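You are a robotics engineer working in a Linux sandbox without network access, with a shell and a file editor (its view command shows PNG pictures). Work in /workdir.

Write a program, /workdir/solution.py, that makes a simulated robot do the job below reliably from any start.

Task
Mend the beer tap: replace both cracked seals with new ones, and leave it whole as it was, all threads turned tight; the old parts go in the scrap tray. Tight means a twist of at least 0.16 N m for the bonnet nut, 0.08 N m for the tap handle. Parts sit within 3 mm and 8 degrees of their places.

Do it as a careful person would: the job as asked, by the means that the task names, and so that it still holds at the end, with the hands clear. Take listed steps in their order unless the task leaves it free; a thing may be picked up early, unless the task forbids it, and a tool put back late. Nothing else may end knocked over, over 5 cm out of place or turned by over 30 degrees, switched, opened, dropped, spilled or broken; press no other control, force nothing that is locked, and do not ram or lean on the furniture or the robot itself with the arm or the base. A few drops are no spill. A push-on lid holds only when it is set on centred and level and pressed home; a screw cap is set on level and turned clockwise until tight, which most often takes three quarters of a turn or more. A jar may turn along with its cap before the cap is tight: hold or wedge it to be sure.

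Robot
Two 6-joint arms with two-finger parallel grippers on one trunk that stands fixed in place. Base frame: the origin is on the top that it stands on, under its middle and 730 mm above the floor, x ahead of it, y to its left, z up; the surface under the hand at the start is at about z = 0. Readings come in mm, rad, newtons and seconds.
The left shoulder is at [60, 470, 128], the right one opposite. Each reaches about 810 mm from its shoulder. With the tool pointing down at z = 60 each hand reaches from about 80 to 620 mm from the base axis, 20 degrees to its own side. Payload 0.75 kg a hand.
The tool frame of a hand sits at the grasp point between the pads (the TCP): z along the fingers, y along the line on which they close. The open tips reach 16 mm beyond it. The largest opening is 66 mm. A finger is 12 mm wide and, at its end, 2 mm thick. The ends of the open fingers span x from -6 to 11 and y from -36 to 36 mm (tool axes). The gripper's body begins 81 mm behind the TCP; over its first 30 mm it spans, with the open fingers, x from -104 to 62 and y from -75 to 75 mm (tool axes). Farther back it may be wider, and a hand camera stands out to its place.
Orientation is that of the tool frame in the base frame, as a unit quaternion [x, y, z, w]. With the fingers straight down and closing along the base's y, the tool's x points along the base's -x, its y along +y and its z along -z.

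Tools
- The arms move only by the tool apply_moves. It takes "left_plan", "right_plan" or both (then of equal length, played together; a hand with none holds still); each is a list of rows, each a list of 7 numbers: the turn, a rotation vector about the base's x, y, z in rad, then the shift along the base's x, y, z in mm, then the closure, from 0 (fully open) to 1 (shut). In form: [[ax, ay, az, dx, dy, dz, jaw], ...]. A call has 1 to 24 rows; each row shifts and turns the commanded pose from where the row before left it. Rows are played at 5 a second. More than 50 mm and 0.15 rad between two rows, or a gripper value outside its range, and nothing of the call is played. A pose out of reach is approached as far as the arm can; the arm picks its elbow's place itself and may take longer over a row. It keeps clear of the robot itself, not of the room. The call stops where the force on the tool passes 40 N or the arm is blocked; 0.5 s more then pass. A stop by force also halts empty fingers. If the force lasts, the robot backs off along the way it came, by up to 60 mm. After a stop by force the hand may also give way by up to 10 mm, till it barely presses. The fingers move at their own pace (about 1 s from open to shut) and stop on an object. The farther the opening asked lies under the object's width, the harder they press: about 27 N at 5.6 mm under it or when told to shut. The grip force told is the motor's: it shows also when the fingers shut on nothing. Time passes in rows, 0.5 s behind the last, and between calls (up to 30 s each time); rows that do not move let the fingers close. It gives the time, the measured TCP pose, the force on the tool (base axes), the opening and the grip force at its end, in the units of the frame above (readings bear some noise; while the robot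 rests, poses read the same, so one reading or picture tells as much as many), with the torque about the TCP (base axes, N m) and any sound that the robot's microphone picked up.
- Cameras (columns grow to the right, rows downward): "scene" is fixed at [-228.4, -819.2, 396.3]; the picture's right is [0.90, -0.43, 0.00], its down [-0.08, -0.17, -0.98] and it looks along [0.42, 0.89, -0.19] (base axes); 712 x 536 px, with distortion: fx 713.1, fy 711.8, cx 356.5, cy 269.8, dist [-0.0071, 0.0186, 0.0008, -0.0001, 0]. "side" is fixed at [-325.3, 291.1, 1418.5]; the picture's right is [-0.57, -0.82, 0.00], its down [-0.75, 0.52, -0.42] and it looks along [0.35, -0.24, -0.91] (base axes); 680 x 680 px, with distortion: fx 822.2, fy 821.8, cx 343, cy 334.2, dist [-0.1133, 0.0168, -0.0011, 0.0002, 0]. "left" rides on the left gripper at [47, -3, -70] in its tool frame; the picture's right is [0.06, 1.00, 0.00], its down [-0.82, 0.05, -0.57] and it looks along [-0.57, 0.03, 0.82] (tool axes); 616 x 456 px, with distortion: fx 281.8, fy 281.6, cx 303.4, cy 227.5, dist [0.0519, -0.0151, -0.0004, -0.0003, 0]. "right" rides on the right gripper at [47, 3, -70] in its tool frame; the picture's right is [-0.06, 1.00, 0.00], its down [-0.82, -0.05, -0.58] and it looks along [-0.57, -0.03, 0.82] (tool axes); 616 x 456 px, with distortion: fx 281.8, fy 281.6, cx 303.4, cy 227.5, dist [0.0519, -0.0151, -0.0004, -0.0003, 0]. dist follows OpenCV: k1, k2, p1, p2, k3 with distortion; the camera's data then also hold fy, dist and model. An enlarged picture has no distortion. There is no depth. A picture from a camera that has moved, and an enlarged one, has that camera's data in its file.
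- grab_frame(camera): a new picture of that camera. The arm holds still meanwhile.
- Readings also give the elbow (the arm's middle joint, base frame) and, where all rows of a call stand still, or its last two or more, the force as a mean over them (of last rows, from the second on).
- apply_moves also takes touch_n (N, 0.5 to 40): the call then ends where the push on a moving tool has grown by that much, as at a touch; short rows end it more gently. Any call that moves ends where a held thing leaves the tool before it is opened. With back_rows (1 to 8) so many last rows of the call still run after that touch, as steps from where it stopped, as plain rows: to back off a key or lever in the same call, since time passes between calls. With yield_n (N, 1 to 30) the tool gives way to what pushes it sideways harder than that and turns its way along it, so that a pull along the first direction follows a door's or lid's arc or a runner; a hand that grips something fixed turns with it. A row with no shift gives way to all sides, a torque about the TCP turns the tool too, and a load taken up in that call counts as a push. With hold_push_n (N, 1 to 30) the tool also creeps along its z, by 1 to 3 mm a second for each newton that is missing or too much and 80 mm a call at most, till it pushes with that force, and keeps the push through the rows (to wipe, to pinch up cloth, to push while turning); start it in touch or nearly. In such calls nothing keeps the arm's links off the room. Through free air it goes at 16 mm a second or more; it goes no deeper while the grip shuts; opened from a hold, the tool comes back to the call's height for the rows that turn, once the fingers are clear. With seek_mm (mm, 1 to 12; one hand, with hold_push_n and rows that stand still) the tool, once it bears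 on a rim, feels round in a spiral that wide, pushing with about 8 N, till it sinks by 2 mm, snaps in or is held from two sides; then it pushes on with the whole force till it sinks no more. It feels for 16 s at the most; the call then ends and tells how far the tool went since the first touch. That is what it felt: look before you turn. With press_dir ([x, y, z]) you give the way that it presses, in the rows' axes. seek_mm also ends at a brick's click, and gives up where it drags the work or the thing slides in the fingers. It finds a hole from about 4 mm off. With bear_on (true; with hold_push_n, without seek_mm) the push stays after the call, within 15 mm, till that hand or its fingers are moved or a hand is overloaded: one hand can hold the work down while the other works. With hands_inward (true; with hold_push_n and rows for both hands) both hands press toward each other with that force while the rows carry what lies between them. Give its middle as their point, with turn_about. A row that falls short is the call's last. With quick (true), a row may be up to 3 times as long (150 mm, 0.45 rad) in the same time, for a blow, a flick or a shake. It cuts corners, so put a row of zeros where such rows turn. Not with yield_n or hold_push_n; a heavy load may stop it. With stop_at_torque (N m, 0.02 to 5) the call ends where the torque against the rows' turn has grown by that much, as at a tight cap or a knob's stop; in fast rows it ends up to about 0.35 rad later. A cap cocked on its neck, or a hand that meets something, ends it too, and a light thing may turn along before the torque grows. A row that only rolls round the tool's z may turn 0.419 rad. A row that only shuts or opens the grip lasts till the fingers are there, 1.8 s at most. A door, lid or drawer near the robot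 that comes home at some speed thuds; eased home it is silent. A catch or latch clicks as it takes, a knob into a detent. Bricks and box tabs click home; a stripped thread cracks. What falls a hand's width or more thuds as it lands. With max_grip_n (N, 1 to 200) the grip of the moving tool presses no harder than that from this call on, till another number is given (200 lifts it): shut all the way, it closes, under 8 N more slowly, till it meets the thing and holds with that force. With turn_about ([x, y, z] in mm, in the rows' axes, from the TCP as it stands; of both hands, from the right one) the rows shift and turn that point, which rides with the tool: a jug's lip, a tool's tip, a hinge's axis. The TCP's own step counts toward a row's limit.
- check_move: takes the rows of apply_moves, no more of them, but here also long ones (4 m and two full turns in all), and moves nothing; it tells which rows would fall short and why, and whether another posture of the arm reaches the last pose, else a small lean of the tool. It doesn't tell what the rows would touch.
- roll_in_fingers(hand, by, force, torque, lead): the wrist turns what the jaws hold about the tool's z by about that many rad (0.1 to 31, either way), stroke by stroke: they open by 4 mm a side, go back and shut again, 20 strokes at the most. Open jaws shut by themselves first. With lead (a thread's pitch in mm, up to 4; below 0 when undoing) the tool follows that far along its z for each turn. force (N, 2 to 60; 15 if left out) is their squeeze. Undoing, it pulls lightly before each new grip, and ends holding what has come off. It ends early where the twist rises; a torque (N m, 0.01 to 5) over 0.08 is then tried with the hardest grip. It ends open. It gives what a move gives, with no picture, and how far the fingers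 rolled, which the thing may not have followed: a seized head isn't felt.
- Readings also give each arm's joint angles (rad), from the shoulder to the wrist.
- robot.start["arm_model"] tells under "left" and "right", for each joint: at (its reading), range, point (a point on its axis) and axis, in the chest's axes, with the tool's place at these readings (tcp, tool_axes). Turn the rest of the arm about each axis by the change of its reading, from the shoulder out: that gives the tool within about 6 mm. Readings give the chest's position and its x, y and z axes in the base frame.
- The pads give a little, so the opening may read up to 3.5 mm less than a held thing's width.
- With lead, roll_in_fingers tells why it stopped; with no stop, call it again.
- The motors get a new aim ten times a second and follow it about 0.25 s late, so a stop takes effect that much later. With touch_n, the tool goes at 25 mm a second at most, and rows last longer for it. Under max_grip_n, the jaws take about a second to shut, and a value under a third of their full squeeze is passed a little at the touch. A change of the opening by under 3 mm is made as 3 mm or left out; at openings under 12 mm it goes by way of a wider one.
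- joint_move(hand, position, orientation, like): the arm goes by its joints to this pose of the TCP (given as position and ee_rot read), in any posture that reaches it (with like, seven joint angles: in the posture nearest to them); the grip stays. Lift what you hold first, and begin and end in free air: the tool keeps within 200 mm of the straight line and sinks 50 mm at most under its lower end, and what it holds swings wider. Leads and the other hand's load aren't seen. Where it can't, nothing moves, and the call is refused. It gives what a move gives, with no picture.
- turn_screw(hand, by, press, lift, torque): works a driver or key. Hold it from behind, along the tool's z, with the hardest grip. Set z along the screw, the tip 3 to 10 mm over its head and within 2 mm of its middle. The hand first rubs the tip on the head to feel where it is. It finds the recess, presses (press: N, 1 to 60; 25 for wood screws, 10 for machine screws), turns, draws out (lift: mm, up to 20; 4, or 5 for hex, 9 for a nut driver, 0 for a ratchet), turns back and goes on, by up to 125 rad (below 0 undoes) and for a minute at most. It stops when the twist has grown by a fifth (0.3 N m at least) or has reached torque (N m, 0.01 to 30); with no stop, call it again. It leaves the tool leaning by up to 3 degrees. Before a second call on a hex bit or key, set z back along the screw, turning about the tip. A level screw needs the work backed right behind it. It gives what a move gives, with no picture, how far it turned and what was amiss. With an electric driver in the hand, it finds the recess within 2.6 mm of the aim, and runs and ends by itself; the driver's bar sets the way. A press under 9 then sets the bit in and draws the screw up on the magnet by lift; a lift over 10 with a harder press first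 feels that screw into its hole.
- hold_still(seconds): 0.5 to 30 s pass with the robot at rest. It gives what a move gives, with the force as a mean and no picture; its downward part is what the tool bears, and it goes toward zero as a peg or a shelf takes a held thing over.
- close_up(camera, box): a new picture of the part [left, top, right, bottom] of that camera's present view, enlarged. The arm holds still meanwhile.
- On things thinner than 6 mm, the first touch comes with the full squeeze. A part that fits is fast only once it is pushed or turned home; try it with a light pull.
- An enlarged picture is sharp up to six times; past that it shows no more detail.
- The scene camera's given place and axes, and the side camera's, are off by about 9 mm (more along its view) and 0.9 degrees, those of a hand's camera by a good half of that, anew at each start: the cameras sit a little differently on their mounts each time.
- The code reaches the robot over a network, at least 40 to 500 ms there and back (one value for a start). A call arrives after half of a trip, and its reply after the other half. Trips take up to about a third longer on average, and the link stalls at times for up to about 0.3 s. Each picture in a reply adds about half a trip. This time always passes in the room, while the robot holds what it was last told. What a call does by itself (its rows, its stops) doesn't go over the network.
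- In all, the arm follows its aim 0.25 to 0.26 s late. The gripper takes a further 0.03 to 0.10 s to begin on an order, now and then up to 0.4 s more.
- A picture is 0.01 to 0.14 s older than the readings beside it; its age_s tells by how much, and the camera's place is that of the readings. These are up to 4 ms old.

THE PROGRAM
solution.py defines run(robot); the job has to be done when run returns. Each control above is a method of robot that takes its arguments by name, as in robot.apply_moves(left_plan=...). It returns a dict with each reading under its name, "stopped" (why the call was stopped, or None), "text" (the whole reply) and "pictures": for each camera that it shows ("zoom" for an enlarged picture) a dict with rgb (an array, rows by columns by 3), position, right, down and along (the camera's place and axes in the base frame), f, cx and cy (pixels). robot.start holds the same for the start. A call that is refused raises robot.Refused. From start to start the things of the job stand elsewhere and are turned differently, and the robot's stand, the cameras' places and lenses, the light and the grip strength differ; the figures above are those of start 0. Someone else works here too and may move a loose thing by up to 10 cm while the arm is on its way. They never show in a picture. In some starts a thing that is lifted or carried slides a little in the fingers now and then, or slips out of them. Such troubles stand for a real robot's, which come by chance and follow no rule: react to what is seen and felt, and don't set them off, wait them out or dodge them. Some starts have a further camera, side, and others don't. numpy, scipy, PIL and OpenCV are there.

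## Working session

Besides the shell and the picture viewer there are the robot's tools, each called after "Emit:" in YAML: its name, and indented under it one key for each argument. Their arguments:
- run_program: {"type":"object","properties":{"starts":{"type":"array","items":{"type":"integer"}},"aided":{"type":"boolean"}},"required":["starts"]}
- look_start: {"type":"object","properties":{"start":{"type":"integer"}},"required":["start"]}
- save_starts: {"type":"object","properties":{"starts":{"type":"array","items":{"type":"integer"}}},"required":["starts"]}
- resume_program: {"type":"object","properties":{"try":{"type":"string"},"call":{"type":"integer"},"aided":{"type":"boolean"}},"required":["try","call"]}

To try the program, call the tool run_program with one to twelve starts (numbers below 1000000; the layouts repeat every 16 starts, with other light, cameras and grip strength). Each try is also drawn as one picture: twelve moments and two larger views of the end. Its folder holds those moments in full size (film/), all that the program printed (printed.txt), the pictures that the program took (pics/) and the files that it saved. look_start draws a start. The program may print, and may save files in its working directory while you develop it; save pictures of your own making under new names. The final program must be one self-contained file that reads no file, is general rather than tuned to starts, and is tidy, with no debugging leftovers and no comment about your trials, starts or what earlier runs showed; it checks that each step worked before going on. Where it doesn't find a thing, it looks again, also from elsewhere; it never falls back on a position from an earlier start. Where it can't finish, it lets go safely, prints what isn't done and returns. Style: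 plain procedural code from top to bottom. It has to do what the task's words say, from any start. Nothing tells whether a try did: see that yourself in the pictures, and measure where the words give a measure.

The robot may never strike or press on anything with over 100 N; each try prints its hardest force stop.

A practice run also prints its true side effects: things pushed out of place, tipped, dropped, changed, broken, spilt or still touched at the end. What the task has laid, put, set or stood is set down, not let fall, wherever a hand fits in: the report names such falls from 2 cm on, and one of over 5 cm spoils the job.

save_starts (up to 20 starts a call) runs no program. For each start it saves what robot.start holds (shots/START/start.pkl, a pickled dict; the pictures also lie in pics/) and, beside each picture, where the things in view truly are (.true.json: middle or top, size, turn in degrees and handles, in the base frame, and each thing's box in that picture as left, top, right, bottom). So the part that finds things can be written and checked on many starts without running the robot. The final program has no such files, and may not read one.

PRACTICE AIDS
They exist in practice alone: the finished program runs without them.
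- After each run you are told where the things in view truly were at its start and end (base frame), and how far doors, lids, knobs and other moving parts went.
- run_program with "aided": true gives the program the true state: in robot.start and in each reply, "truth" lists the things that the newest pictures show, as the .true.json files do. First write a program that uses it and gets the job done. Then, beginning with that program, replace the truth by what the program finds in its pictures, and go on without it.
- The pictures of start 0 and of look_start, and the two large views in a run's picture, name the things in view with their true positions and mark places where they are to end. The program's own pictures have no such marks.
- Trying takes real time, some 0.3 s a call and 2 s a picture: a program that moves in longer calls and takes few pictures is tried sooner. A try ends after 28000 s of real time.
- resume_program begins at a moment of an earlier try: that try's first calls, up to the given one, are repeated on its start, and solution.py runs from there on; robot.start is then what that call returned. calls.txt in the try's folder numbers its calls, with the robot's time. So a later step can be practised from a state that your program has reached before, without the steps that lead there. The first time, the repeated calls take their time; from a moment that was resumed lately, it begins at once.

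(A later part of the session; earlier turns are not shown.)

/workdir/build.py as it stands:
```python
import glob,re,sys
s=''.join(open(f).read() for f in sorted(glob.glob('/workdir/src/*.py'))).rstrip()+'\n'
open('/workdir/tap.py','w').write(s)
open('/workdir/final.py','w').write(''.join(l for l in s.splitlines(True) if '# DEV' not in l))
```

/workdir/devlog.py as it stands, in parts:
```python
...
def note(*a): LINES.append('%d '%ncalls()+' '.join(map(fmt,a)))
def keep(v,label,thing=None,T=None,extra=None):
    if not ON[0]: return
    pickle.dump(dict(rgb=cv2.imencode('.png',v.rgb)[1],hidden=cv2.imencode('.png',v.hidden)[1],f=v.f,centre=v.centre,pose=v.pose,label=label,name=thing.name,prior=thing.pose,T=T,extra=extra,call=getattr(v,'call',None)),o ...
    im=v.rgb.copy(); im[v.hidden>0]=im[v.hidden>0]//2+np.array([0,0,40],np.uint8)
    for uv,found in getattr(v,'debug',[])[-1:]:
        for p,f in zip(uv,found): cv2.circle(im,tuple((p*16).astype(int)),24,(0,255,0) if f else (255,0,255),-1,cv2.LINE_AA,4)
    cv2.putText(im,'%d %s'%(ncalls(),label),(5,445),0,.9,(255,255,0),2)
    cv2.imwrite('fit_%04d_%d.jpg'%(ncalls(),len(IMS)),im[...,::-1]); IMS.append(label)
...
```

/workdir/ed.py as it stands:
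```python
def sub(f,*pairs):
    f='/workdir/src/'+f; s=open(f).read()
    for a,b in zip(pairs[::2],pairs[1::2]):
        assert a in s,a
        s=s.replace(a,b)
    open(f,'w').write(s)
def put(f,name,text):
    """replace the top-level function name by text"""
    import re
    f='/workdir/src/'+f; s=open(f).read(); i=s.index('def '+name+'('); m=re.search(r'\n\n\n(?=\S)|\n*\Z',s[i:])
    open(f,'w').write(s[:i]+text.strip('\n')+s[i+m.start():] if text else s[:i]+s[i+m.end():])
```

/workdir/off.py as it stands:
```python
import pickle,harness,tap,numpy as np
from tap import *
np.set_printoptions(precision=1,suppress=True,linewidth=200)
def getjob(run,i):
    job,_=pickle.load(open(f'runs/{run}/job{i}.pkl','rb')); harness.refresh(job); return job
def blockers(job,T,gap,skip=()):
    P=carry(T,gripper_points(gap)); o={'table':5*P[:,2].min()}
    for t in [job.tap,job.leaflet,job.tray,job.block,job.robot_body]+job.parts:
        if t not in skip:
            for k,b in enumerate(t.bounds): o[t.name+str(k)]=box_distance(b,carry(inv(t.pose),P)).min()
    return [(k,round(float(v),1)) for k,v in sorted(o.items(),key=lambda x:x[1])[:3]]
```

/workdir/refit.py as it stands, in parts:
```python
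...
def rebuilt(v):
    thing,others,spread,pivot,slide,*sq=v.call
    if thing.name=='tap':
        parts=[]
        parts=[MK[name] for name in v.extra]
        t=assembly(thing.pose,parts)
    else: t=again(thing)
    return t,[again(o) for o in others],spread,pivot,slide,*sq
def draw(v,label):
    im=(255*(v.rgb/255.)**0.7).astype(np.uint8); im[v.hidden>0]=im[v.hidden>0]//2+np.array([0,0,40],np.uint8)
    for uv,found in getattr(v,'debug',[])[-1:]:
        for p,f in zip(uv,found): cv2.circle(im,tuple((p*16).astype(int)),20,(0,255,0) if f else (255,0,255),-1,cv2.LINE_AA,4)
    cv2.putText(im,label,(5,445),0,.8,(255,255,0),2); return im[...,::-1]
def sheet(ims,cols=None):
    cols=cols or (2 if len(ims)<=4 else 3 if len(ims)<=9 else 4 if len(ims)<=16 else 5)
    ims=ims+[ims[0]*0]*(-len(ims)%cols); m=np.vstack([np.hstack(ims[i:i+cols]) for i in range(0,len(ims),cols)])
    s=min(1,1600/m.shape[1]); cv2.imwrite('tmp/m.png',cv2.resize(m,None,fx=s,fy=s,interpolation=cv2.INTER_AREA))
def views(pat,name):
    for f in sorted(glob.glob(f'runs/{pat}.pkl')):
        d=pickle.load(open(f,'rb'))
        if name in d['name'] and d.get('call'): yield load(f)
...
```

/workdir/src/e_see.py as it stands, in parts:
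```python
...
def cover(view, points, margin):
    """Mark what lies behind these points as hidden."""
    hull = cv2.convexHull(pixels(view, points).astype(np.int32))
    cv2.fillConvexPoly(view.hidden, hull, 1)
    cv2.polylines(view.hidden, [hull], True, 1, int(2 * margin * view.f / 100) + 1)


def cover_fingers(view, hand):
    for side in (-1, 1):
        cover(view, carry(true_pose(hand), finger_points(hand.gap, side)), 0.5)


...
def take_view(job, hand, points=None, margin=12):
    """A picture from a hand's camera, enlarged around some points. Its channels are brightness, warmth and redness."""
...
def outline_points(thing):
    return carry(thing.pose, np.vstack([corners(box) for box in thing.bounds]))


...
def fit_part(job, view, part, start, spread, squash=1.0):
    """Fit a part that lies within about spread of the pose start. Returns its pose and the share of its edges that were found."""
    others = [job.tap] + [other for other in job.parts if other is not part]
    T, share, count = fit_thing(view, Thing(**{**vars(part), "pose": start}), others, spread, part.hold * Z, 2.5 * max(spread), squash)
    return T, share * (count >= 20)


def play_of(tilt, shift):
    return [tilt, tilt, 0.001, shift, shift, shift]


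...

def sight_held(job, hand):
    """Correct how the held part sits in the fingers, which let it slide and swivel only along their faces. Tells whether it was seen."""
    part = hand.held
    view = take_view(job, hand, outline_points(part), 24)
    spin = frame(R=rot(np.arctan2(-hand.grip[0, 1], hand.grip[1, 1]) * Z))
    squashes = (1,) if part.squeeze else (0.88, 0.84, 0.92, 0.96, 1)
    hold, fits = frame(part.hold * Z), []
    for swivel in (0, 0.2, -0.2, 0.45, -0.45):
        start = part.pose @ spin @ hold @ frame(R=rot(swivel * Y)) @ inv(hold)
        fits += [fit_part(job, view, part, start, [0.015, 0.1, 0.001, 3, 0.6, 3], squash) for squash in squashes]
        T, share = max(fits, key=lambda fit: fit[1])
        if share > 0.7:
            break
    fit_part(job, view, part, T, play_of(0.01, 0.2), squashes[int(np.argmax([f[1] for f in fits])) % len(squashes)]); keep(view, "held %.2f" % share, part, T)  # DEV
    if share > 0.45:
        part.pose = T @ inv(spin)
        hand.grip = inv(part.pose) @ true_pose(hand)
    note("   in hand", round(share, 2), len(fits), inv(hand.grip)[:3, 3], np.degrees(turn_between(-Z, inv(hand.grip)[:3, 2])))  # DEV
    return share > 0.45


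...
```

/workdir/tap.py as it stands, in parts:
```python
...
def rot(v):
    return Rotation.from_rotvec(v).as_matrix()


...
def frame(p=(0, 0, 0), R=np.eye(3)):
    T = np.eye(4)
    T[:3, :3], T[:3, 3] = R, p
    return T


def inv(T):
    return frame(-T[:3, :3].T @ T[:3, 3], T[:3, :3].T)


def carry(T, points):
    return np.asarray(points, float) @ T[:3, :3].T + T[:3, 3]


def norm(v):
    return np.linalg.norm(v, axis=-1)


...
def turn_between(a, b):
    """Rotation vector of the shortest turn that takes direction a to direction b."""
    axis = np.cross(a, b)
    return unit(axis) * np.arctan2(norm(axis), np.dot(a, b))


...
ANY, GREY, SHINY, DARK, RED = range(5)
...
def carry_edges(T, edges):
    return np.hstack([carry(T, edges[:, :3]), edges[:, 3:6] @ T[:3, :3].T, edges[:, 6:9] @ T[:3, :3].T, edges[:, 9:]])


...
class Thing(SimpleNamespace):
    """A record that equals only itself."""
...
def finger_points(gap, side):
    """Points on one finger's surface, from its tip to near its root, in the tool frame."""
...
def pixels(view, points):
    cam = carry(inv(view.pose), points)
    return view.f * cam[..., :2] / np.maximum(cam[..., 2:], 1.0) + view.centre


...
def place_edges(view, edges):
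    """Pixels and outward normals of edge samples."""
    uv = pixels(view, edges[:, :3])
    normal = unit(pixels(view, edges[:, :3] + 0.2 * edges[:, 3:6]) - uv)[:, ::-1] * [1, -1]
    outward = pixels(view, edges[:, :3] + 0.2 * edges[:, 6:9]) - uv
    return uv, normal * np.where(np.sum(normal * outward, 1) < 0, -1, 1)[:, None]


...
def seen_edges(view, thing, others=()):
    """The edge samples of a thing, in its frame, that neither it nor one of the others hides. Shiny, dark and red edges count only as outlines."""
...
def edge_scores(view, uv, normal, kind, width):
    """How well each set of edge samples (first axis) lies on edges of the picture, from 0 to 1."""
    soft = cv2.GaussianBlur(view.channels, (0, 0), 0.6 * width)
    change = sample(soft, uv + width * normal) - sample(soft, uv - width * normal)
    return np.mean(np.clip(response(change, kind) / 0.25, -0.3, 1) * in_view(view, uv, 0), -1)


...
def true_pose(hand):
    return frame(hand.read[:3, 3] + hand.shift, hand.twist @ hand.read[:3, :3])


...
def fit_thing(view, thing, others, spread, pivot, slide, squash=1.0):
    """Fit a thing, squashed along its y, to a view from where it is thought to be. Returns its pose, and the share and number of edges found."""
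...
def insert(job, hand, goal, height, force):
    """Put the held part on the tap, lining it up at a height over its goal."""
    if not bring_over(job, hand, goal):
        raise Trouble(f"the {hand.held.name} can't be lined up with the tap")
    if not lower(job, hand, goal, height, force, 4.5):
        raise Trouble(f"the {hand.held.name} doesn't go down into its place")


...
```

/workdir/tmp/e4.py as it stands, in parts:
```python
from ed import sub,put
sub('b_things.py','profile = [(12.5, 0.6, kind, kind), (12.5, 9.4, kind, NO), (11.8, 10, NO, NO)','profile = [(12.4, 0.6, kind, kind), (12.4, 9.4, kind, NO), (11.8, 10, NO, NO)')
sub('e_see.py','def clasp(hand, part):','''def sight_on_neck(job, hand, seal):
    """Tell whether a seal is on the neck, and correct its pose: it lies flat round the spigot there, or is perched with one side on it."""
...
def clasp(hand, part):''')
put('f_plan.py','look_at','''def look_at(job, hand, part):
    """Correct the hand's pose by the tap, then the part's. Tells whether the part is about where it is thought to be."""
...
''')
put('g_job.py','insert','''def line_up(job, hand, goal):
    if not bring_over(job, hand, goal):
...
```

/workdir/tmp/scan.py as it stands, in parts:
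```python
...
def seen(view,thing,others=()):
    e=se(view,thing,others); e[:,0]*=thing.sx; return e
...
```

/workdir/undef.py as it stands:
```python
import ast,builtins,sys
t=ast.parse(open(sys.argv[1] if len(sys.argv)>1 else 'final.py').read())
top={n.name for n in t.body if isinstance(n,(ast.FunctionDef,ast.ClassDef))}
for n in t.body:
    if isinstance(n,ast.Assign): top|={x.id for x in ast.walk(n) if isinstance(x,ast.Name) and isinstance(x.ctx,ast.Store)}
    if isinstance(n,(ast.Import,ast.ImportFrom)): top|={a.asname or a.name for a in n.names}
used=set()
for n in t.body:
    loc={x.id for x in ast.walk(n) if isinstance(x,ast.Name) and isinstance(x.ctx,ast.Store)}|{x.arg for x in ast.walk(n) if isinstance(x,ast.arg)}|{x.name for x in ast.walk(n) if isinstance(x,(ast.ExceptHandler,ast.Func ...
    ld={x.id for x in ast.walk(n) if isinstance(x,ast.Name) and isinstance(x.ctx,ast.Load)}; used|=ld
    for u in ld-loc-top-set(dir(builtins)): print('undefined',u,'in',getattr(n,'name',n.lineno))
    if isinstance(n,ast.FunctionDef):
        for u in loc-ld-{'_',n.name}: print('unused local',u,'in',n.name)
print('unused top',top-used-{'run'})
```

Emit:
run_program:
  starts: [1,2,3,4,5,9,10,8]
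  aided: true

```text
start 1: the program ran to its end; ended at 1055 s after 506 calls; force stops 0; side effects: tap washer on the floor; picture: runs/054_start1/film.png
truly, at the start (base frame, mm): new seal middle [215.0, 105.0, 5.0], turned 67.0 degrees; tap lever middle [125.0, 0.0, 109.0], turned -90.0 degrees; new seal middle [203.0, -21.0, 13.0], turned -179.0 degrees; bonnet nut middle [125.0, 0.0, 103.0], turned -90.0 degrees; tap handle middle [125.0, 0.0, 175.0], turned -90.0 degrees; tap scrap top [190.0, -241.0, 4.0], turned -59.0 degrees; leaflet middle [411.0, 43.0, 133.0], turned -89.0 degrees; scrap tray middle [190.0, -241.0, 13.0], turned -59.0 degrees; spares block middle [201.0, 243.0, 8.0], turned -68.0 degrees
truly, at the end (base frame, mm): new seal middle [124.0, 0.0, 93.0], turned 156.0 degrees; tap lever middle [125.0, 1.0, 110.0], turned -90.0 degrees; new seal middle [-2043.0, -862.0, -718.0], turned 30.0 degrees; bonnet nut middle [238.0, -113.0, 20.0], turned -125.0 degrees; tap handle middle [120.0, -125.0, 35.0], turned -172.0 degrees; cracked seal middle [201.0, -261.0, 9.0], turned 157.0 degrees; cracked seal middle [176.0, -221.0, 9.0], turned -103.0 degrees; tap scrap top [190.0, -241.0, 4.0], turned -59.0 degrees; spares block middle [201.0, 243.0, 8.0], turned -68.0 degrees; scrap tray middle [190.0, -241.0, 13.0], turned -59.0 degrees; leaflet middle [412.0, 44.0, 133.0], turned -89.0 degrees
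506 ['318 == 9 fit the upper new seal'] Trouble('the right arm was stopped on its way: out of reach') 
217  lower cracked seal has slipped out of the fingers | 319  left hand can't get at the upper new seal | 348  upper new seal isn't where it was | 359  upper new seal isn't where it was | 369  upper new seal isn't where it was | 439  right arm was stopped on its way: out of reach | 506  right arm was stopped on its way: out of reach

start 2: the program ran to its end; ended at 429 s after 279 calls; force stops 0; side effects: tap lever is still touched; picture: runs/054_start2/film.png
truly, at the start (base frame, mm): new seal middle [190.0, -140.0, 5.0], turned 76.0 degrees; tap lever middle [175.0, -50.0, 109.0], turned -90.0 degrees; new seal middle [192.0, 269.0, 5.0], turned -61.0 degrees; bonnet nut middle [175.0, -50.0, 103.0], turned -90.0 degrees; tap handle middle [175.0, -50.0, 175.0], turned -90.0 degrees; tap scrap top [149.0, -290.0, 4.0], turned -84.0 degrees; leaflet middle [439.0, -93.0, 133.0], turned -94.0 degrees; scrap tray middle [149.0, -290.0, 13.0], turned -84.0 degrees
truly, at the end (base frame, mm): new seal middle [175.0, -50.0, 93.0], turned 3.0 degrees; tap lever middle [177.0, -33.0, 207.0], turned -90.0 degrees; new seal middle [192.0, 269.0, 5.0], turned -61.0 degrees; bonnet nut middle [251.0, -202.0, 20.0], turned -110.0 degrees; tap handle middle [112.0, -165.0, 35.0], turned -159.0 degrees; cracked seal middle [167.0, -312.0, 9.0], turned -63.0 degrees; cracked seal middle [151.0, -267.0, 9.0], turned -133.0 degrees; tap scrap top [149.0, -290.0, 4.0], turned -84.0 degrees; scrap tray middle [149.0, -290.0, 13.0], turned -84.0 degrees; spares block middle [193.0, 100.0, 8.0], turned -55.0 degrees; leaflet middle [439.0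, -93.0, 133.0], turned -94.0 degrees
279 ['256 == 8 put the lever back'] Trouble('the left arm was stopped on its way: out of reach') 
259  left arm was stopped on its way: out of reach | 263  left arm was stopped on its way: out of reach | 267  left arm was stopped on its way: out of reach | 271  left arm was stopped on its way: out of reach | 275  left arm was stopped on its way: out of reach | 279  left arm was stopped on its way: out of reach

start 3: the program ran to its end; ended at 1187 s after 619 calls; force stops 0; side effects: none; picture: runs/054_start3/film.png
truly, at the start (base frame, mm): new seal middle [317.0, 185.0, 5.0], turned 43.0 degrees; tap lever middle [175.0, 0.0, 109.0], turned -90.0 degrees; new seal middle [81.0, 6.0, 5.0], turned -64.0 degrees; bonnet nut middle [175.0, 0.0, 103.0], turned -90.0 degrees; tap handle middle [175.0, 0.0, 175.0], turned -90.0 degrees; tap scrap top [175.0, -274.0, 4.0], turned -107.0 degrees; leaflet middle [469.0, 99.0, 133.0], turned -90.0 degrees; spares block middle [215.0, 199.0, 8.0], turned -106.0 degrees; scrap tray middle [175.0, -274.0, 13.0], turned -107.0 degrees
truly, at the end (base frame, mm): new seal middle [176.0, 1.0, 93.0], turned 12.0 degrees; tap lever middle [220.0, -102.0, 11.0], turned -163.0 degrees; new seal middle [174.0, -1.0, 103.0], turned 112.0 degrees; bonnet nut middle [265.0, -119.0, 20.0], turned -131.0 degrees; tap handle middle [175.0, -119.0, 35.0], turned -176.0 degrees; cracked seal middle [185.0, -257.0, 9.0], turned -59.0 degrees; tap scrap top [175.0, -274.0, 4.0], turned -107.0 degrees; spares block middle [215.0, 199.0, 8.0], turned -106.0 degrees; scrap tray middle [175.0, -274.0, 13.0], turned -107.0 degrees; leaflet middle [473.0, 98.0, 133.0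], turned -91.0 degrees
619 ['346 == 9 fit the upper new seal'] Trouble("the upper new seal isn't in its seat") 
310  lever doesn't go down into its place | 347  left hand can't get at the upper new seal | 370  upper new seal hasn't followed the finger | 430  left hand can't get at the upper new seal | 490  upper new seal isn't in its seat | 566  upper new seal isn't in its seat | 619  upper new seal isn't in its seat

start 4: the program ran to its end; ended at 622 s after 340 calls; force stops 0; side effects: tap lever is still touched; tap lever does not stay where it was left; picture: runs/054_start4/film.png
truly, at the start (base frame, mm): new seal middle [279.0, 222.0, 5.0], turned -170.0 degrees; tap lever middle [175.0, -50.0, 109.0], turned -90.0 degrees; new seal middle [255.0, 141.0, 5.0], turned -134.0 degrees; bonnet nut middle [175.0, -50.0, 103.0], turned -90.0 degrees; tap handle middle [175.0, -50.0, 175.0], turned -90.0 degrees; tap scrap top [128.0, -266.0, 4.0], turned -89.0 degrees; leaflet middle [409.0, -106.0, 133.0], turned -88.0 degrees; spares block middle [174.0, 163.0, 8.0], turned -92.0 degrees; scrap tray middle [128.0, -266.0, 13.0], turned -89.0 degrees
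truly, at the end (base frame, mm): new seal middle [279.0, 222.0, 5.0], turned -170.0 degrees; tap lever middle [168.0, -51.0, 158.0], turned -92.0 degrees; new seal middle [174.0, -50.0, 93.0], turned -20.0 degrees; bonnet nut middle [108.0, -149.0, 20.0], turned -159.0 degrees; tap handle middle [245.0, -163.0, 35.0], turned -158.0 degrees; cracked seal middle [127.0, -240.0, 9.0], turned -90.0 degrees; tap scrap top [128.0, -266.0, 4.0], turned -89.0 degrees; scrap tray middle [128.0, -266.0, 13.0], turned -89.0 degrees; leaflet middle [409.0, -106.0, 133.0], turned -88.0 degrees; spares block middle [174.0, 163.0, 8.0], turned -92.0 degrees
340 ['303 == 8 put the lever back'] Trouble('the left arm was stopped on its way: out of reach') 
220  lower cracked seal has slipped out of the fingers | 308  lever can't be lined up with the tap | 324  lever sits badly in the fingers | 328  left arm was stopped on its way: out of reach | 332  left arm was stopped on its way: out of reach | 336  left arm was stopped on its way: out of reach | 340  left arm was stopped on its way: out of reach

start 5: the program ran to its end; ended at 997 s after 563 calls; force stops 4, the hardest at 41 N; side effects: none; picture: runs/054_start5/film.png
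truly, at the start (base frame, mm): new seal middle [271.0, 113.0, 5.0], turned -19.0 degrees; tap lever middle [225.0, 0.0, 109.0], turned -90.0 degrees; new seal middle [297.0, 213.0, 5.0], turned 154.0 degrees; bonnet nut middle [225.0, 0.0, 103.0], turned -90.0 degrees; tap handle middle [225.0, 0.0, 175.0], turned -90.0 degrees; tap scrap top [134.0, -193.0, 4.0], turned -110.0 degrees; leaflet middle [479.0, 95.0, 133.0], turned -97.0 degrees; spares block middle [157.0, 235.0, 8.0], turned -96.0 degrees; scrap tray middle [134.0, -193.0, 13.0], turned -110.0 degrees
truly, at the end (base frame, mm): new seal middle [224.0, 1.0, 93.0], turned 66.0 degrees; tap lever middle [225.0, 0.0, 109.0], turned -96.0 degrees; new seal middle [225.0, 0.0, 113.0], turned 129.0 degrees; bonnet nut middle [225.0, 0.0, 103.0], turned -130.0 degrees; tap handle middle [225.0, 0.0, 175.0], turned 67.0 degrees; cracked seal middle [126.0, -220.0, 9.0], turned -63.0 degrees; cracked seal middle [142.0, -173.0, 9.0], turned -118.0 degrees; tap scrap top [134.0, -193.0, 4.0], turned -110.0 degrees; spares block middle [157.0, 235.0, 8.0], turned -96.0 degrees; scrap tray middle [134.0, -193.0, 13.0], turned -110.0 degrees; leaflet middle [479.0, 95.0, 133.0], turned -97.0 degrees
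done 563
407  bonnet nut doesn't go down into its place

start 9: the program ran to its end; ended at 860 s after 472 calls; force stops 0; side effects: none; picture: runs/054_start9/film.png
truly, at the start (base frame, mm): new seal middle [261.0, 200.0, 5.0], turned -57.0 degrees; tap lever middle [175.0, -50.0, 109.0], turned -90.0 degrees; new seal middle [258.0, -23.0, 13.0], turned 24.0 degrees; bonnet nut middle [175.0, -50.0, 103.0], turned -90.0 degrees; tap handle middle [175.0, -50.0, 175.0], turned -90.0 degrees; tap scrap top [217.0, -260.0, 4.0], turned -80.0 degrees; leaflet middle [426.0, -15.0, 133.0], turned -84.0 degrees; scrap tray middle [217.0, -260.0, 13.0], turned -80.0 degrees; spares block middle [120.0, 61.0, 8.0], turned -115.0 degrees
truly, at the end (base frame, mm): new seal middle [175.0, -50.0, 113.0], turned -58.0 degrees; tap lever middle [175.0, -50.0, 109.0], turned -87.0 degrees; new seal middle [175.0, -49.0, 93.0], turned 172.0 degrees; bonnet nut middle [175.0, -50.0, 103.0], turned 124.0 degrees; tap handle middle [175.0, -50.0, 175.0], turned 75.0 degrees; cracked seal middle [224.0, -285.0, 9.0], turned -124.0 degrees; cracked seal middle [214.0, -236.0, 9.0], turned -120.0 degrees; tap scrap top [217.0, -260.0, 4.0], turned -80.0 degrees; scrap tray middle [217.0, -260.0, 13.0], turned -80.0 degrees; spares block middle [120.0, 61.0, 8.0], turned -115.0 degrees; leaflet middle [426.0, -15.0, 133.0], turned -84.0 degrees
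done 472

start 10: the program ran to its end; ended at 946 s after 546 calls; force stops 0; side effects: none; picture: runs/054_start10/film.png
truly, at the start (base frame, mm): new seal middle [354.0, 111.0, 11.0], turned 109.0 degrees; tap lever middle [275.0, 50.0, 109.0], turned -90.0 degrees; new seal middle [145.0, 49.0, 5.0], turned -161.0 degrees; bonnet nut middle [275.0, 50.0, 103.0], turned -90.0 degrees; tap handle middle [275.0, 50.0, 175.0], turned -90.0 degrees; tap scrap top [275.0, -165.0, 4.0], turned -58.0 degrees; scrap tray middle [275.0, -165.0, 13.0], turned -58.0 degrees; spares block middle [238.0, 242.0, 8.0], turned -58.0 degrees; leaflet middle [542.0, 112.0, 133.0], turned -93.0 degrees
truly, at the end (base frame, mm): new seal middle [276.0, 50.0, 113.0], turned 55.0 degrees; tap lever middle [275.0, 50.0, 109.0], turned -96.0 degrees; new seal middle [275.0, 50.0, 93.0], turned 112.0 degrees; bonnet nut middle [275.0, 50.0, 103.0], turned 129.0 degrees; tap handle middle [275.0, 49.0, 175.0], turned 66.0 degrees; cracked seal middle [289.0, -192.0, 9.0], turned 108.0 degrees; cracked seal middle [269.0, -138.0, 9.0], turned 7.0 degrees; tap scrap top [280.0, -161.0, 4.0], turned -59.0 degrees; spares block middle [238.0, 242.0, 8.0], turned -58.0 degrees; scrap tray middle [280.0, -161.0, 13.0], turned -59.0 degrees; leaflet middle [542.0, 112.0, 133.0], turned -93.0 degrees; narrow segment middle [313.0, -743.0, 13.0], turned -98.0 degrees
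done 546
234  lower cracked seal isn't where it was put | 334  upper new seal can't be lined up with the tap

start 8: the program ran to its end; ended at 853 s after 505 calls; force stops 0; side effects: none; picture: runs/054_start8/film.png
truly, at the start (base frame, mm): new seal middle [192.0, 105.0, 5.0], turned 74.0 degrees; tap lever middle [125.0, 0.0, 109.0], turned -90.0 degrees; new seal middle [110.0, 286.0, 11.0], turned -175.0 degrees; bonnet nut middle [125.0, 0.0, 103.0], turned -90.0 degrees; tap handle middle [125.0, 0.0, 175.0], turned -90.0 degrees; tap scrap top [284.0, -213.0, 4.0], turned -95.0 degrees; leaflet middle [351.0, 96.0, 133.0], turned -97.0 degrees; spares block middle [89.0, 218.0, 8.0], turned -84.0 degrees; scrap tray middle [284.0, -213.0, 13.0], turned -95.0 degrees
truly, at the end (base frame, mm): new seal middle [125.0, -1.0, 93.0], turned 148.0 degrees; tap lever middle [124.0, 0.0, 109.0], turned -87.0 degrees; new seal middle [124.0, 1.0, 113.0], turned 21.0 degrees; bonnet nut middle [125.0, 0.0, 103.0], turned 5.0 degrees; tap handle middle [124.0, 0.0, 175.0], turned 81.0 degrees; cracked seal middle [279.0, -239.0, 9.0], turned -66.0 degrees; cracked seal middle [280.0, -191.0, 9.0], turned -101.0 degrees; tap scrap top [284.0, -213.0, 4.0], turned -95.0 degrees; scrap tray middle [284.0, -213.0, 13.0], turned -95.0 degrees; spares block middle [88.0, 218.0, 8.0], turned -83.0 degrees; leaflet middle [351.0, 96.0, 133.0], turned -97.0 degrees
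done 505
284  lever can't be lined up with the tap
```

```bash
cd /workdir; python - <<'E'
s=open('tmp/e4.py').read()
s='from ed import sub,put\n'+s[s.index("put('f_plan.py','look_at'"):].replace("'f_plan.py'","'g_job.py'")
open('tmp/e4b.py','w').write(s)
E
python tmp/e4b.py; ./go.sh; python undef.py; ./nt.sh 054_start2 254 263 'xx'; python lg.py 054_start2 257 260; ./nt.sh 054_start4 303 328 'xx'
```

```text
unused top set()
255 tap right 0.90 287 [-0.1 -0.1 0.2] [0.0 -0.0 -0.0]
256 part lower new seal 0.69 [0.1 -0.2 -0.7] [-0.1 1.9 0.0]
256 TRUTH [(w seal,175,-50,93,3,0),( lever,225,356,181,-46,8),(w seal,192,269,5,-61,0),(et nut,251,-202,20,-110,0),(handle,112,-165,35,-159,0)]
256 == 8 put the lever back
256 travel right [230.0 -360.0 200.0] via [144.5 200.0] merit 0.00
257 travel left [179.0 -51.8 184.0] via [209.5 199.0] merit -3.45
258 STOP left ['left hand out of reach, approached as far as the arm canrow 13 (row 13: the arm is stretched; short by 13.0 mm and 0.017 rad)']
259 STOP left ['left hand out of reach, approached as far as the arm canrow 1 (row 1: the arm is stretched; short by 16.0 mm and 0.035 rad)']
259 TROUBLE the left arm was stopped on its way: out of reach
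260 STOP left ['left hand out of reach, approached as far as the arm canrow 1 (row 1: the arm is stretched; short by 8.0 mm and 0.0 rad)']
261 in hand 0.44 5 [4.8 -0.0 41.1] [-0.0 -3.5 0.0]
261 travel left [179.0 -51.8 184.0] via [213.5 184.0] merit -100.00
262 STOP left ['left hand out of reach, approached as far as the arm canrow 1 (row 1: the arm is stretched; short by 12.0 mm and 0.017 rad)']
263 STOP left ['left hand out of reach, approached as far as the arm canrow 1 (row 1: the arm is stretched; short by 17.0 mm and 0.035 rad)']
263 TROUBLE the left arm was stopped on its way: out of reach
257 apply r 14 d[  55.3 -313.3   53.8] j0.44 p[231.3,-358.7,197.8] F[4.9,3.9,1.9] M-0.02 g36.7/0.0 q0.61  
258 apply l 16 d[ -51.  -411.8   -8. ] j1.00 p[182.8,-42.4,212.3] F[-1.0,6.4,-0.7] M0.09 g7.4/21.4 q0.57  
259 apply l 3 d[ -2.  -13.5  -8.1] j1.00 p[182.6,-42.9,212.4] F[-0.5,4.6,-0.2] M0.0 g7.4/21.7 q0.56  
260 apply l 9 d[ 1.6 -0.3 76.9] j1.00 p[182.3,-42.1,213.1] F[-0.7,4.2,0.7] M0.06 g7.4/22.2 q0.56  
303 part lower new seal 0.78 [-0.1 -0.2 -0.3] [-2.5 -1.1 0.0]
303 TRUTH [(w seal,279,222,5,-170,0),( lever,215,358,181,-50,8),(w seal,174,-50,93,-20,0),(et nut,108,-149,20,-159,0),(handle,245,-163,35,-158,0)]
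303 == 8 put the lever back
303 travel right [230.0 -360.0 200.0] via [141.5 200.0] merit 0.00
304 travel left [183.0 -51.3 179.8] via [204.5 179.8] merit -0.23
306 ERR lever [1.4 -0.3 2.0] tool [-1.5 0.7 -1.9]
306 settled 0 [-0.5 2.2 -1.7] lag [0.5 1.1 7.0] elbow 0.67 [0.3 -0.1 0.2]
307 in hand 0.39 5 [5.0 -0.0 35.6] [0.0 7.2 -0.0]
308 tap left 0.84 234 [-0.4 -0.2 0.0] [0.1 -0.3 -0.1]
308 TROUBLE the lever can't be lined up with the tap
310 in hand 0.51 5 [3.0 0.1 38.6] [-0.1 -2.8 0.0]
310 travel left [186.2 -54.4 182.2] via [238.5 227.2 182.2] merit -10.00
312 STOP left ['left hand out of reach, approached as far as the arm canrow 2 (row 2: the arm is stretched; short by 5.0 mm and 0.0 rad)']
314 STOP left ['left hand out of reach, approached as far as the arm canrow 4 (row 4: the arm is stretched; short by 6.0 mm and 0.0 rad)']
316 STOP left ['left hand out of reach, approached as far as the arm canrow 5 (row 5: the arm is stretched; short by 6.0 mm and 0.0 rad)']
318 STOP left ['left hand out of reach, approached as far as the arm canrow 5 (row 5: the arm is stretched; short by 8.0 mm and 0.0 rad)']
320 STOP left ['left hand out of reach, approached as far as the arm canrow 5 (row 5: the arm is stretched; short by 4.0 mm and 0.0 rad)']
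321 STOP left ['left hand out of reach, approached as far as the arm canrow 1 (row 1: the arm is stretched; short by 4.0 mm and 0.0 rad)']
322 STOP left ['left hand out of reach, approached as far as the arm canrow 1 (row 1: the arm is stretched; short by 5.0 mm and 0.0 rad)']
323 STOP left ['left hand out of reach, approached as far as the arm canrow 1 (row 1: the arm is stretched; short by 6.0 mm and 0.017 rad)']
323 ERR lever [-0.2 0.5 5.0] tool [0.6 0.2 -5.0]
323 settled 11 [-0.6 -1.6 -15.7] lag [0.1 -5.0 -14.0] elbow 0.08 [0.3 0.6 -0.2]
324 in hand 0.53 5 [-0.6 0.3 39.7] [-0.2 -12.8 0.0]
324 TROUBLE the lever sits badly in the fingers
325 STOP left ['left hand out of reach, approached as far as the arm canrow 1 (row 1: the arm is stretched; short by 7.0 mm and 0.0 rad)']
326 in hand 0.39 5 [-0.6 0.3 39.7] [-0.2 -12.8 0.0]
326 travel left [188.5 -56.7 182.7] via [197.8 182.7] merit -100.00
327 STOP left ['left hand out of reach, approached as far as the arm canrow 3 (row 3: the arm is stretched; short by 8.0 mm and 0.087 rad)']
328 STOP left ['left hand out of reach, approached as far as the arm canrow 1 (row 1: the arm is stretched; short by 9.0 mm and 0.087 rad)']
328 TROUBLE the left arm was stopped on its way: out of reach
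```

```bash
cd /workdir; cat > tmp/lev.py <<'E'
import sys; sys.path.insert(0,'/workdir')
from refit import *
ims=[]
for v in views(sys.argv[1],'lever'):
    if not v.label.startswith('held'): continue
    tag=v.file.split('/')[1][4:]+' '+v.file.split('_')[-2]
    if float(v.label.split()[1])<float(sys.argv[2]):
        fit_thing(v,*rebuilt(v)); ims.append(draw(v,tag+' '+v.label))
    print(tag,v.label[5:],end='; ')
sheet(ims[:12])
E
python tmp/lev.py '05[14]_start*/view*' 0.65
```

```text
start0 0202 0.44; start0 0275 0.87; start1 0203 0.93; start1 0281 0.47; start1 0284 0.80; start1 0288 0.95; start3 0231 0.97; start3 0320 0.97; start6 0204 0.94; start6 0271 0.90; start6 0294 0.94; start6 0297 0.92; start9 0227 0.85; start9 0296 0.84; start1 0200 0.49; start1 0295 0.80; start1 0299 0.96; start10 0202 0.85; start10 0284 0.89; start2 0199 0.64; start2 0261 0.44; start2 0265 0.44; start2 0269 0.41; start2 0273 0.40; start2 0277 0.43; start3 0229 0.93; start3 0292 1.00; start3 0312 0.41; start3 0315 0.52; start3 0318 0.51; start3 0321 0.45; start4 0203 0.40; start4 0307 0.39; start4 0310 0.51; start4 0324 0.53; start4 0326 0.39; start4 0330 0.42; start4 0334 0.38; start4 0338 0.42; start5 0218 0.46; start5 0294 0.93; start5 0297 0.93; start8 0193 0.49; start8 0279 0.49; start8 0283 0.42; start8 0286 0.95; start8 0289 1.00; start9 0196 0.87; start9 0268 0.86; 
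```

View /workdir/tmp/m.png

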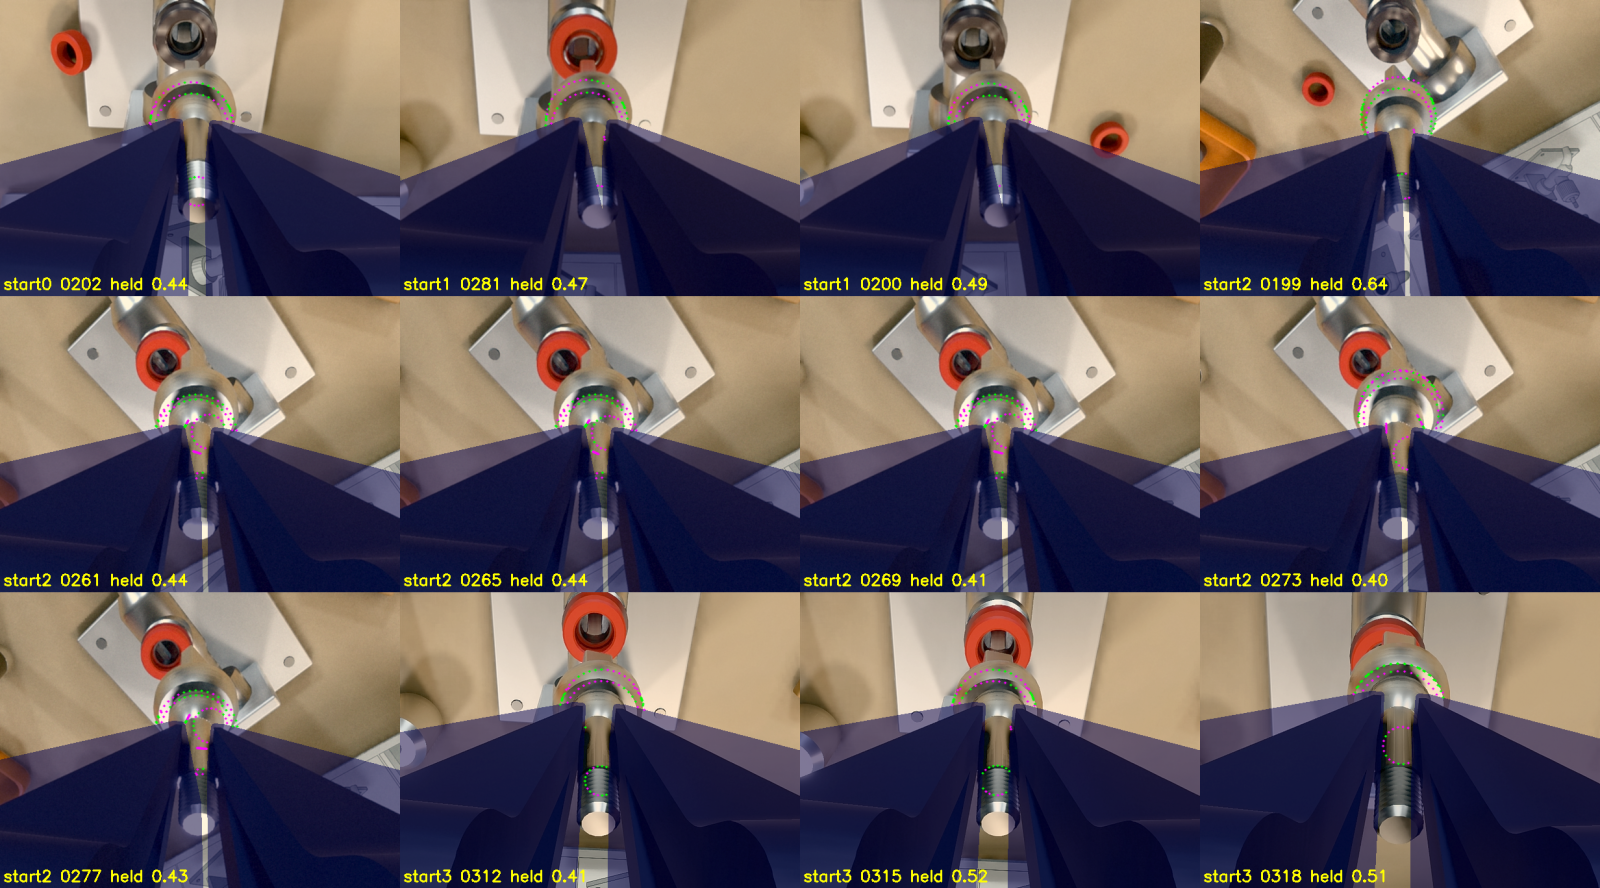

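```bash
cd /workdir; cat > tmp/e5.py <<'E'
from ed import sub,put
put('e_see.py','cover_fingers','''def cover_fingers(view, hand, depth=-np.inf):
    """Mark the fingers as hiding what is behind them, from their camera's side to this depth along the tool's x."""
    view.hidden[:] = 0
    for side in (-1, 1):
        cover(view, carry(true_pose(hand), np.maximum(finger_points(hand.gap, side), [depth, -np.inf, -np.inf])), 0.5)
''')
put('e_see.py','sight_held','''def likely_holds(view, part, pose):
    """The poses, slid and swivelled in the xz plane of this one, at which a part's edges best match a view."""
    shifts = np.array(list(product(range(-9, 10), [0], range(-12, 13))))
    hold, found = frame(part.hold * Z), []
    for swivel in np.arange(-12, 13) * 0.05:
        T = pose @ hold @ frame(R=rot(swivel * Y)) @ inv(hold)
        edges = carry_edges(T, seen_edges(view, Thing(**{**vars(part), "pose": T})))
        uv = pixels(view, edges[:, :3] + (shifts @ T[:3, :3].T)[:, None])
        scores = edge_scores(view, uv, place_edges(view, edges)[1], edges[:, 9], view.f / 250) - 0.003 * norm(shifts)
        found.append((scores.max(), T @ frame(shifts[scores.argmax()])))
    return [T for _, T in sorted(found, key=lambda match: -match[0])[:6]]


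def fit_held(job, view, part, pose):
    squashes = (1,) if part.squeeze else (0.88, 0.84, 0.92, 0.96, 1)
    fits = [fit_part(job, view, part, pose, [0.015, 0.1, 0.001, 3, 0.6, 3], squash) for squash in squashes]
    if max(share for _, share in fits) < 0.8:
        fits += [fit_part(job, view, part, start, [0.015, 0.04, 0.001, 1.2, 0.6, 1.2], squash)
                 for start in likely_holds(view, part, pose) for squash in squashes]
    T, share = max(fits, key=lambda fit: fit[1])  # DEV
    fit_part(job, view, part, T, play_of(0.01, 0.2), squashes[int(np.argmax([f[1] for f in fits])) % len(squashes)]); keep(view, "held %.2f" % share, part, T); view.n = len(fits)  # DEV
    return max(fits, key=lambda fit: fit[1])


def sight_held(job, hand):
    """Correct how the held part sits in the fingers, which let it slide and swivel only along their faces. Tells whether it was seen."""
    part = hand.held
    view = take_view(job, hand, outline_points(part), 30)
    if part.looks != DARK:
        cover_fingers(view, hand, 3)
    spin = frame(R=rot(np.arctan2(-hand.grip[0, 1], hand.grip[1, 1]) * Z))
    T, share = fit_held(job, view, part, part.pose @ spin)
    if share > 0.55:
        part.pose = T @ inv(spin)
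        hand.grip = inv(part.pose) @ true_pose(hand)
    note("   in hand", round(share, 2), view.n, inv(hand.grip)[:3, 3], np.degrees(turn_between(-Z, inv(hand.grip)[:3, 2])))  # DEV
    return share > 0.55
''')
E
python tmp/e5.py; python build.py; cat > tmp/lev.py <<'E'
import sys; sys.path.insert(0,'/workdir')
from refit import *
import off,time
np.set_printoptions(precision=1)
ims=[]
for v in views(sys.argv[1],sys.argv[2]):
    if not v.label.startswith('held'): continue
    tag=v.file.split('/')[1][4:]+' '+v.file.split('_')[-2]
    if float(v.label.split()[1])<float(sys.argv[3]):
        job=off.getjob(v.file.split('/')[1],1); th,others,*_=rebuilt(v)
        hand=job.hands[0]; tool=v.pose@inv(hand.mount); hand.read=tool; hand.shift=np.zeros(3); hand.twist=np.eye(3); hand.gap=7.4
        cover_fingers(v,hand,3); job.tap=others[0]; job.parts=others[1:]
        P=tool@frame([1.5,0,0],np.diag([-1.,1,-1]))@frame(-40*Z)
        t0=time.time(); T,share=fit_held(job,v,th,P); G=inv(tool)@T
        print(tag,v.label[5:],'->',round(share,2),v.n,G[:3,3],np.degrees(turn_between(-Z,G[:3,2]))[1].round(),round(time.time()-t0,1)); ims.append(draw(v,tag+' %.2f'%share))
sheet(ims[::2][:12])
E
python tmp/lev.py '05[14]_start*/view*' lever 0.82
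```

```text
start0 0202 0.44 -> 0.89 7 [ 2.  -0.  39.8] -1.0 0.8
start1 0281 0.47 -> 0.68 7 [ 0.1  0.3 41.5] -2.0 0.7
start1 0284 0.80 -> 0.61 7 [ 0.5  0.2 43.3] 5.0 0.7
start1 0200 0.49 -> 0.59 7 [-0.1  0.4 46.2] 6.0 0.7
start1 0295 0.80 -> 0.5 7 [ 1.5  0.1 43.5] 11.0 0.7
start2 0199 0.64 -> 0.83 7 [ 5.8 -0.1 41. ] 11.0 0.7
start2 0261 0.44 -> 0.97 7 [ 5.5  0.2 40.7] 8.0 0.7
start2 0265 0.44 -> 0.97 7 [ 5.5  0.2 40.8] 8.0 0.7
start2 0269 0.41 -> 0.97 7 [ 5.5  0.2 40.7] 8.0 0.7
start2 0273 0.40 -> 0.93 7 [ 5.5  0.2 40.7] 8.0 0.8
start2 0277 0.43 -> 0.53 7 [ 6.7  0.3 43.5] 17.0 0.7
start3 0312 0.41 -> 0.68 7 [ 1.8  0.1 36.9] 5.0 0.7
start3 0315 0.52 -> 0.97 7 [ 2.4 -0.  33.5] 2.0 0.7
start3 0318 0.51 -> 0.78 7 [ 1.8  0.1 36.8] 5.0 0.8
start3 0321 0.45 -> 0.92 7 [ 2.2  0.1 34.5] 3.0 0.8
start4 0203 0.40 -> 0.44 7 [ 6.4  0.8 42.6] 1.0 0.7
start4 0307 0.39 -> 0.95 7 [ 5.1  0.1 37.7] 5.0 0.7
start4 0310 0.51 -> 0.9 7 [ 5.1  0.  37.6] 5.0 0.7
start4 0324 0.53 -> 0.84 7 [ 3.9  0.  45.5] 6.0 0.7
start4 0326 0.39 -> 0.85 7 [ 3.9  0.  45.5] 5.0 0.7
start4 0330 0.42 -> 0.85 7 [ 3.9  0.  45.5] 6.0 0.7
start4 0334 0.38 -> 0.81 7 [ 3.9  0.  45.5] 5.0 0.8
start4 0338 0.42 -> 0.84 1 [ 4.1  0.  43.5] 4.0 0.1
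start5 0218 0.46 -> 0.9 1 [ 1.4 -0.2 40.1] 0.0 0.1
start8 0193 0.49 -> 0.85 7 [ 1.2 -0.1 39.7] 0.0 0.7
start8 0279 0.49 -> 0.91 7 [ 1.2  0.2 38.8] -0.0 0.8
start8 0283 0.42 -> 0.9 7 [ 1.   0.2 39.7] 0.0 0.7
```

View /workdir/tmp/m.png

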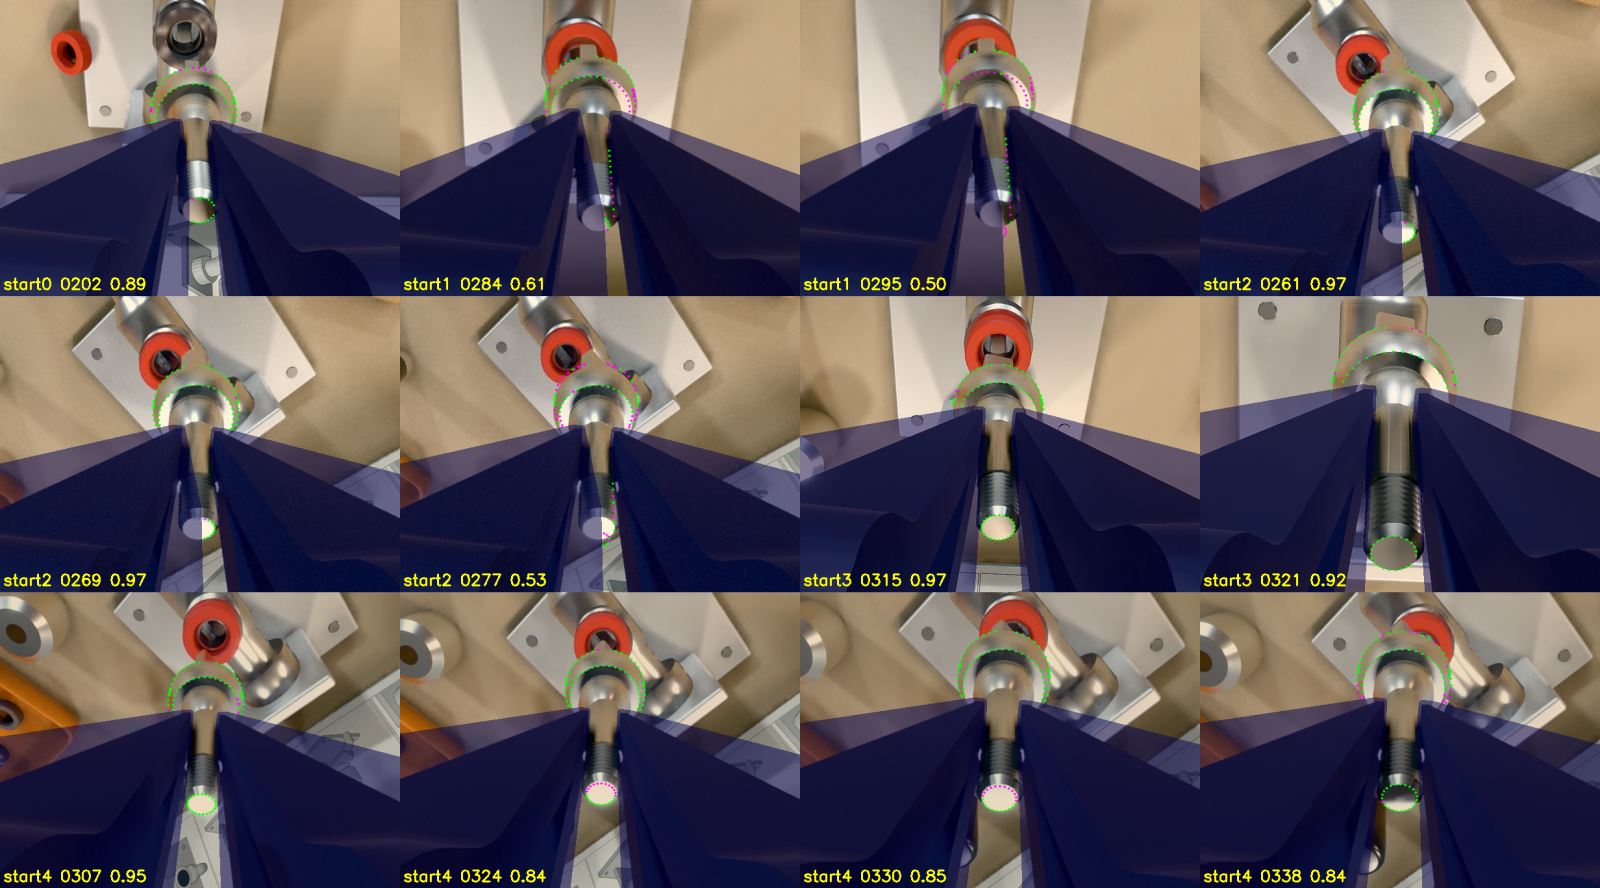

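```bash
cd /workdir; cat > tmp/e6.py <<'E'
from ed import sub,put
put('e_see.py','cover_fingers','''def cover_fingers(view, hand, least=-np.inf):
    """Mark the fingers as hiding what is behind them; of each, only what lies beyond the corner least in the tool frame."""
    view.hidden[:] = 0
    for side in (-1, 1):
        cover(view, carry(true_pose(hand), np.maximum(finger_points(hand.gap, side), least)), 0.5)
''')
sub('e_see.py','cover_fingers(view, hand, 3)','cover_fingers(view, hand, [3, -np.inf, 3])')
E
python tmp/e6.py; python build.py; sed -i 's/cover_fingers(v,hand,3)/cover_fingers(v,hand,[3,-np.inf,3])/; s/sheet(ims\[::2\]\[:12\])/sheet([im for im,s in sorted(zip(ims,ss),key=lambda x:x[1])][:9])/; s/^ims=\[\]/ims=[];ss=[]/; s/ims.append(draw/ss.append(share); ims.append(draw/' tmp/lev.py; python tmp/lev.py '05[14]_start*/view*' lever 0.87
```

```text
start0 0202 0.44 -> 0.5 7 [-1.7 -0.3 40.5] -4.0 0.8
start1 0281 0.47 -> 0.72 7 [ 1.2  0.1 38.5] -1.0 0.8
start1 0284 0.80 -> 0.53 7 [-12.3   0.5  39.9] -14.0 0.8
start9 0227 0.85 -> 0.88 1 [-2.7  0.2 39.3] -4.0 0.1
start9 0296 0.84 -> 0.8 7 [-2.7  0.2 39.7] -3.0 0.7
start1 0200 0.49 -> 0.53 7 [-14.8   0.9  37.8] -18.0 0.8
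start1 0295 0.80 -> 0.54 7 [-14.8   0.7  37.8] -18.0 0.7
start10 0202 0.85 -> 0.55 7 [ 0.8 -0.3 40.2] -0.0 0.7
start2 0199 0.64 -> 0.47 7 [-24.3   0.4  32.1] -31.0 0.7
start2 0261 0.44 -> 0.83 1 [ 0.4  0.1 40.4] 1.0 0.1
start2 0265 0.44 -> 0.88 1 [-0.3  0.3 40.8] 1.0 0.1
start2 0269 0.41 -> 0.83 1 [-0.2  0.3 40.7] 1.0 0.1
start2 0273 0.40 -> 0.83 1 [-0.2  0.3 40.7] 1.0 0.1
start2 0277 0.43 -> 0.88 1 [-0.2  0.3 40.6] 1.0 0.1
start3 0312 0.41 -> 0.46 7 [-25.5  -0.2  20.2] -35.0 0.7
start3 0315 0.52 -> 0.8 7 [-3.1  0.  36.2] -1.0 0.8
start3 0318 0.51 -> 0.49 7 [-1.6 -1.2 41.2] -2.0 0.8
start3 0321 0.45 -> 0.51 7 [-1.4 -1.2 40.8] -2.0 0.8
start4 0203 0.40 -> 0.58 7 [-4.3  0.  38.5] -4.0 0.7
start4 0307 0.39 -> 0.63 7 [-3.7 -0.1 39.4] -5.0 0.7
start4 0310 0.51 -> 0.89 1 [-3.4  0.1 39.2] -3.0 0.1
start4 0324 0.53 -> 0.4 7 [-19.2   0.1  35.2] -28.0 0.7
start4 0326 0.39 -> 0.42 7 [-11.7   0.1  43.2] -14.0 0.7
start4 0330 0.42 -> 0.47 7 [-26.5  -0.   39.3] -31.0 0.7
start4 0334 0.38 -> 0.43 7 [ 0.1 -0.  40. ] -3.0 0.8
start4 0338 0.42 -> 0.36 7 [-33.3   0.9  36.8] -34.0 0.8
start5 0218 0.46 -> 0.87 1 [ 1.3  0.  39.4] -1.0 0.1
start8 0193 0.49 -> 0.52 7 [-14.2   0.4  39.1] -17.0 0.8
start8 0279 0.49 -> 0.49 7 [-14.3   0.   38.9] -17.0 0.8
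start8 0283 0.42 -> 0.7 7 [ 1.  -0.2 40. ] 0.0 0.7
start9 0268 0.86 -> 0.52 7 [-2.2  0.2 39. ] -2.0 0.7
```

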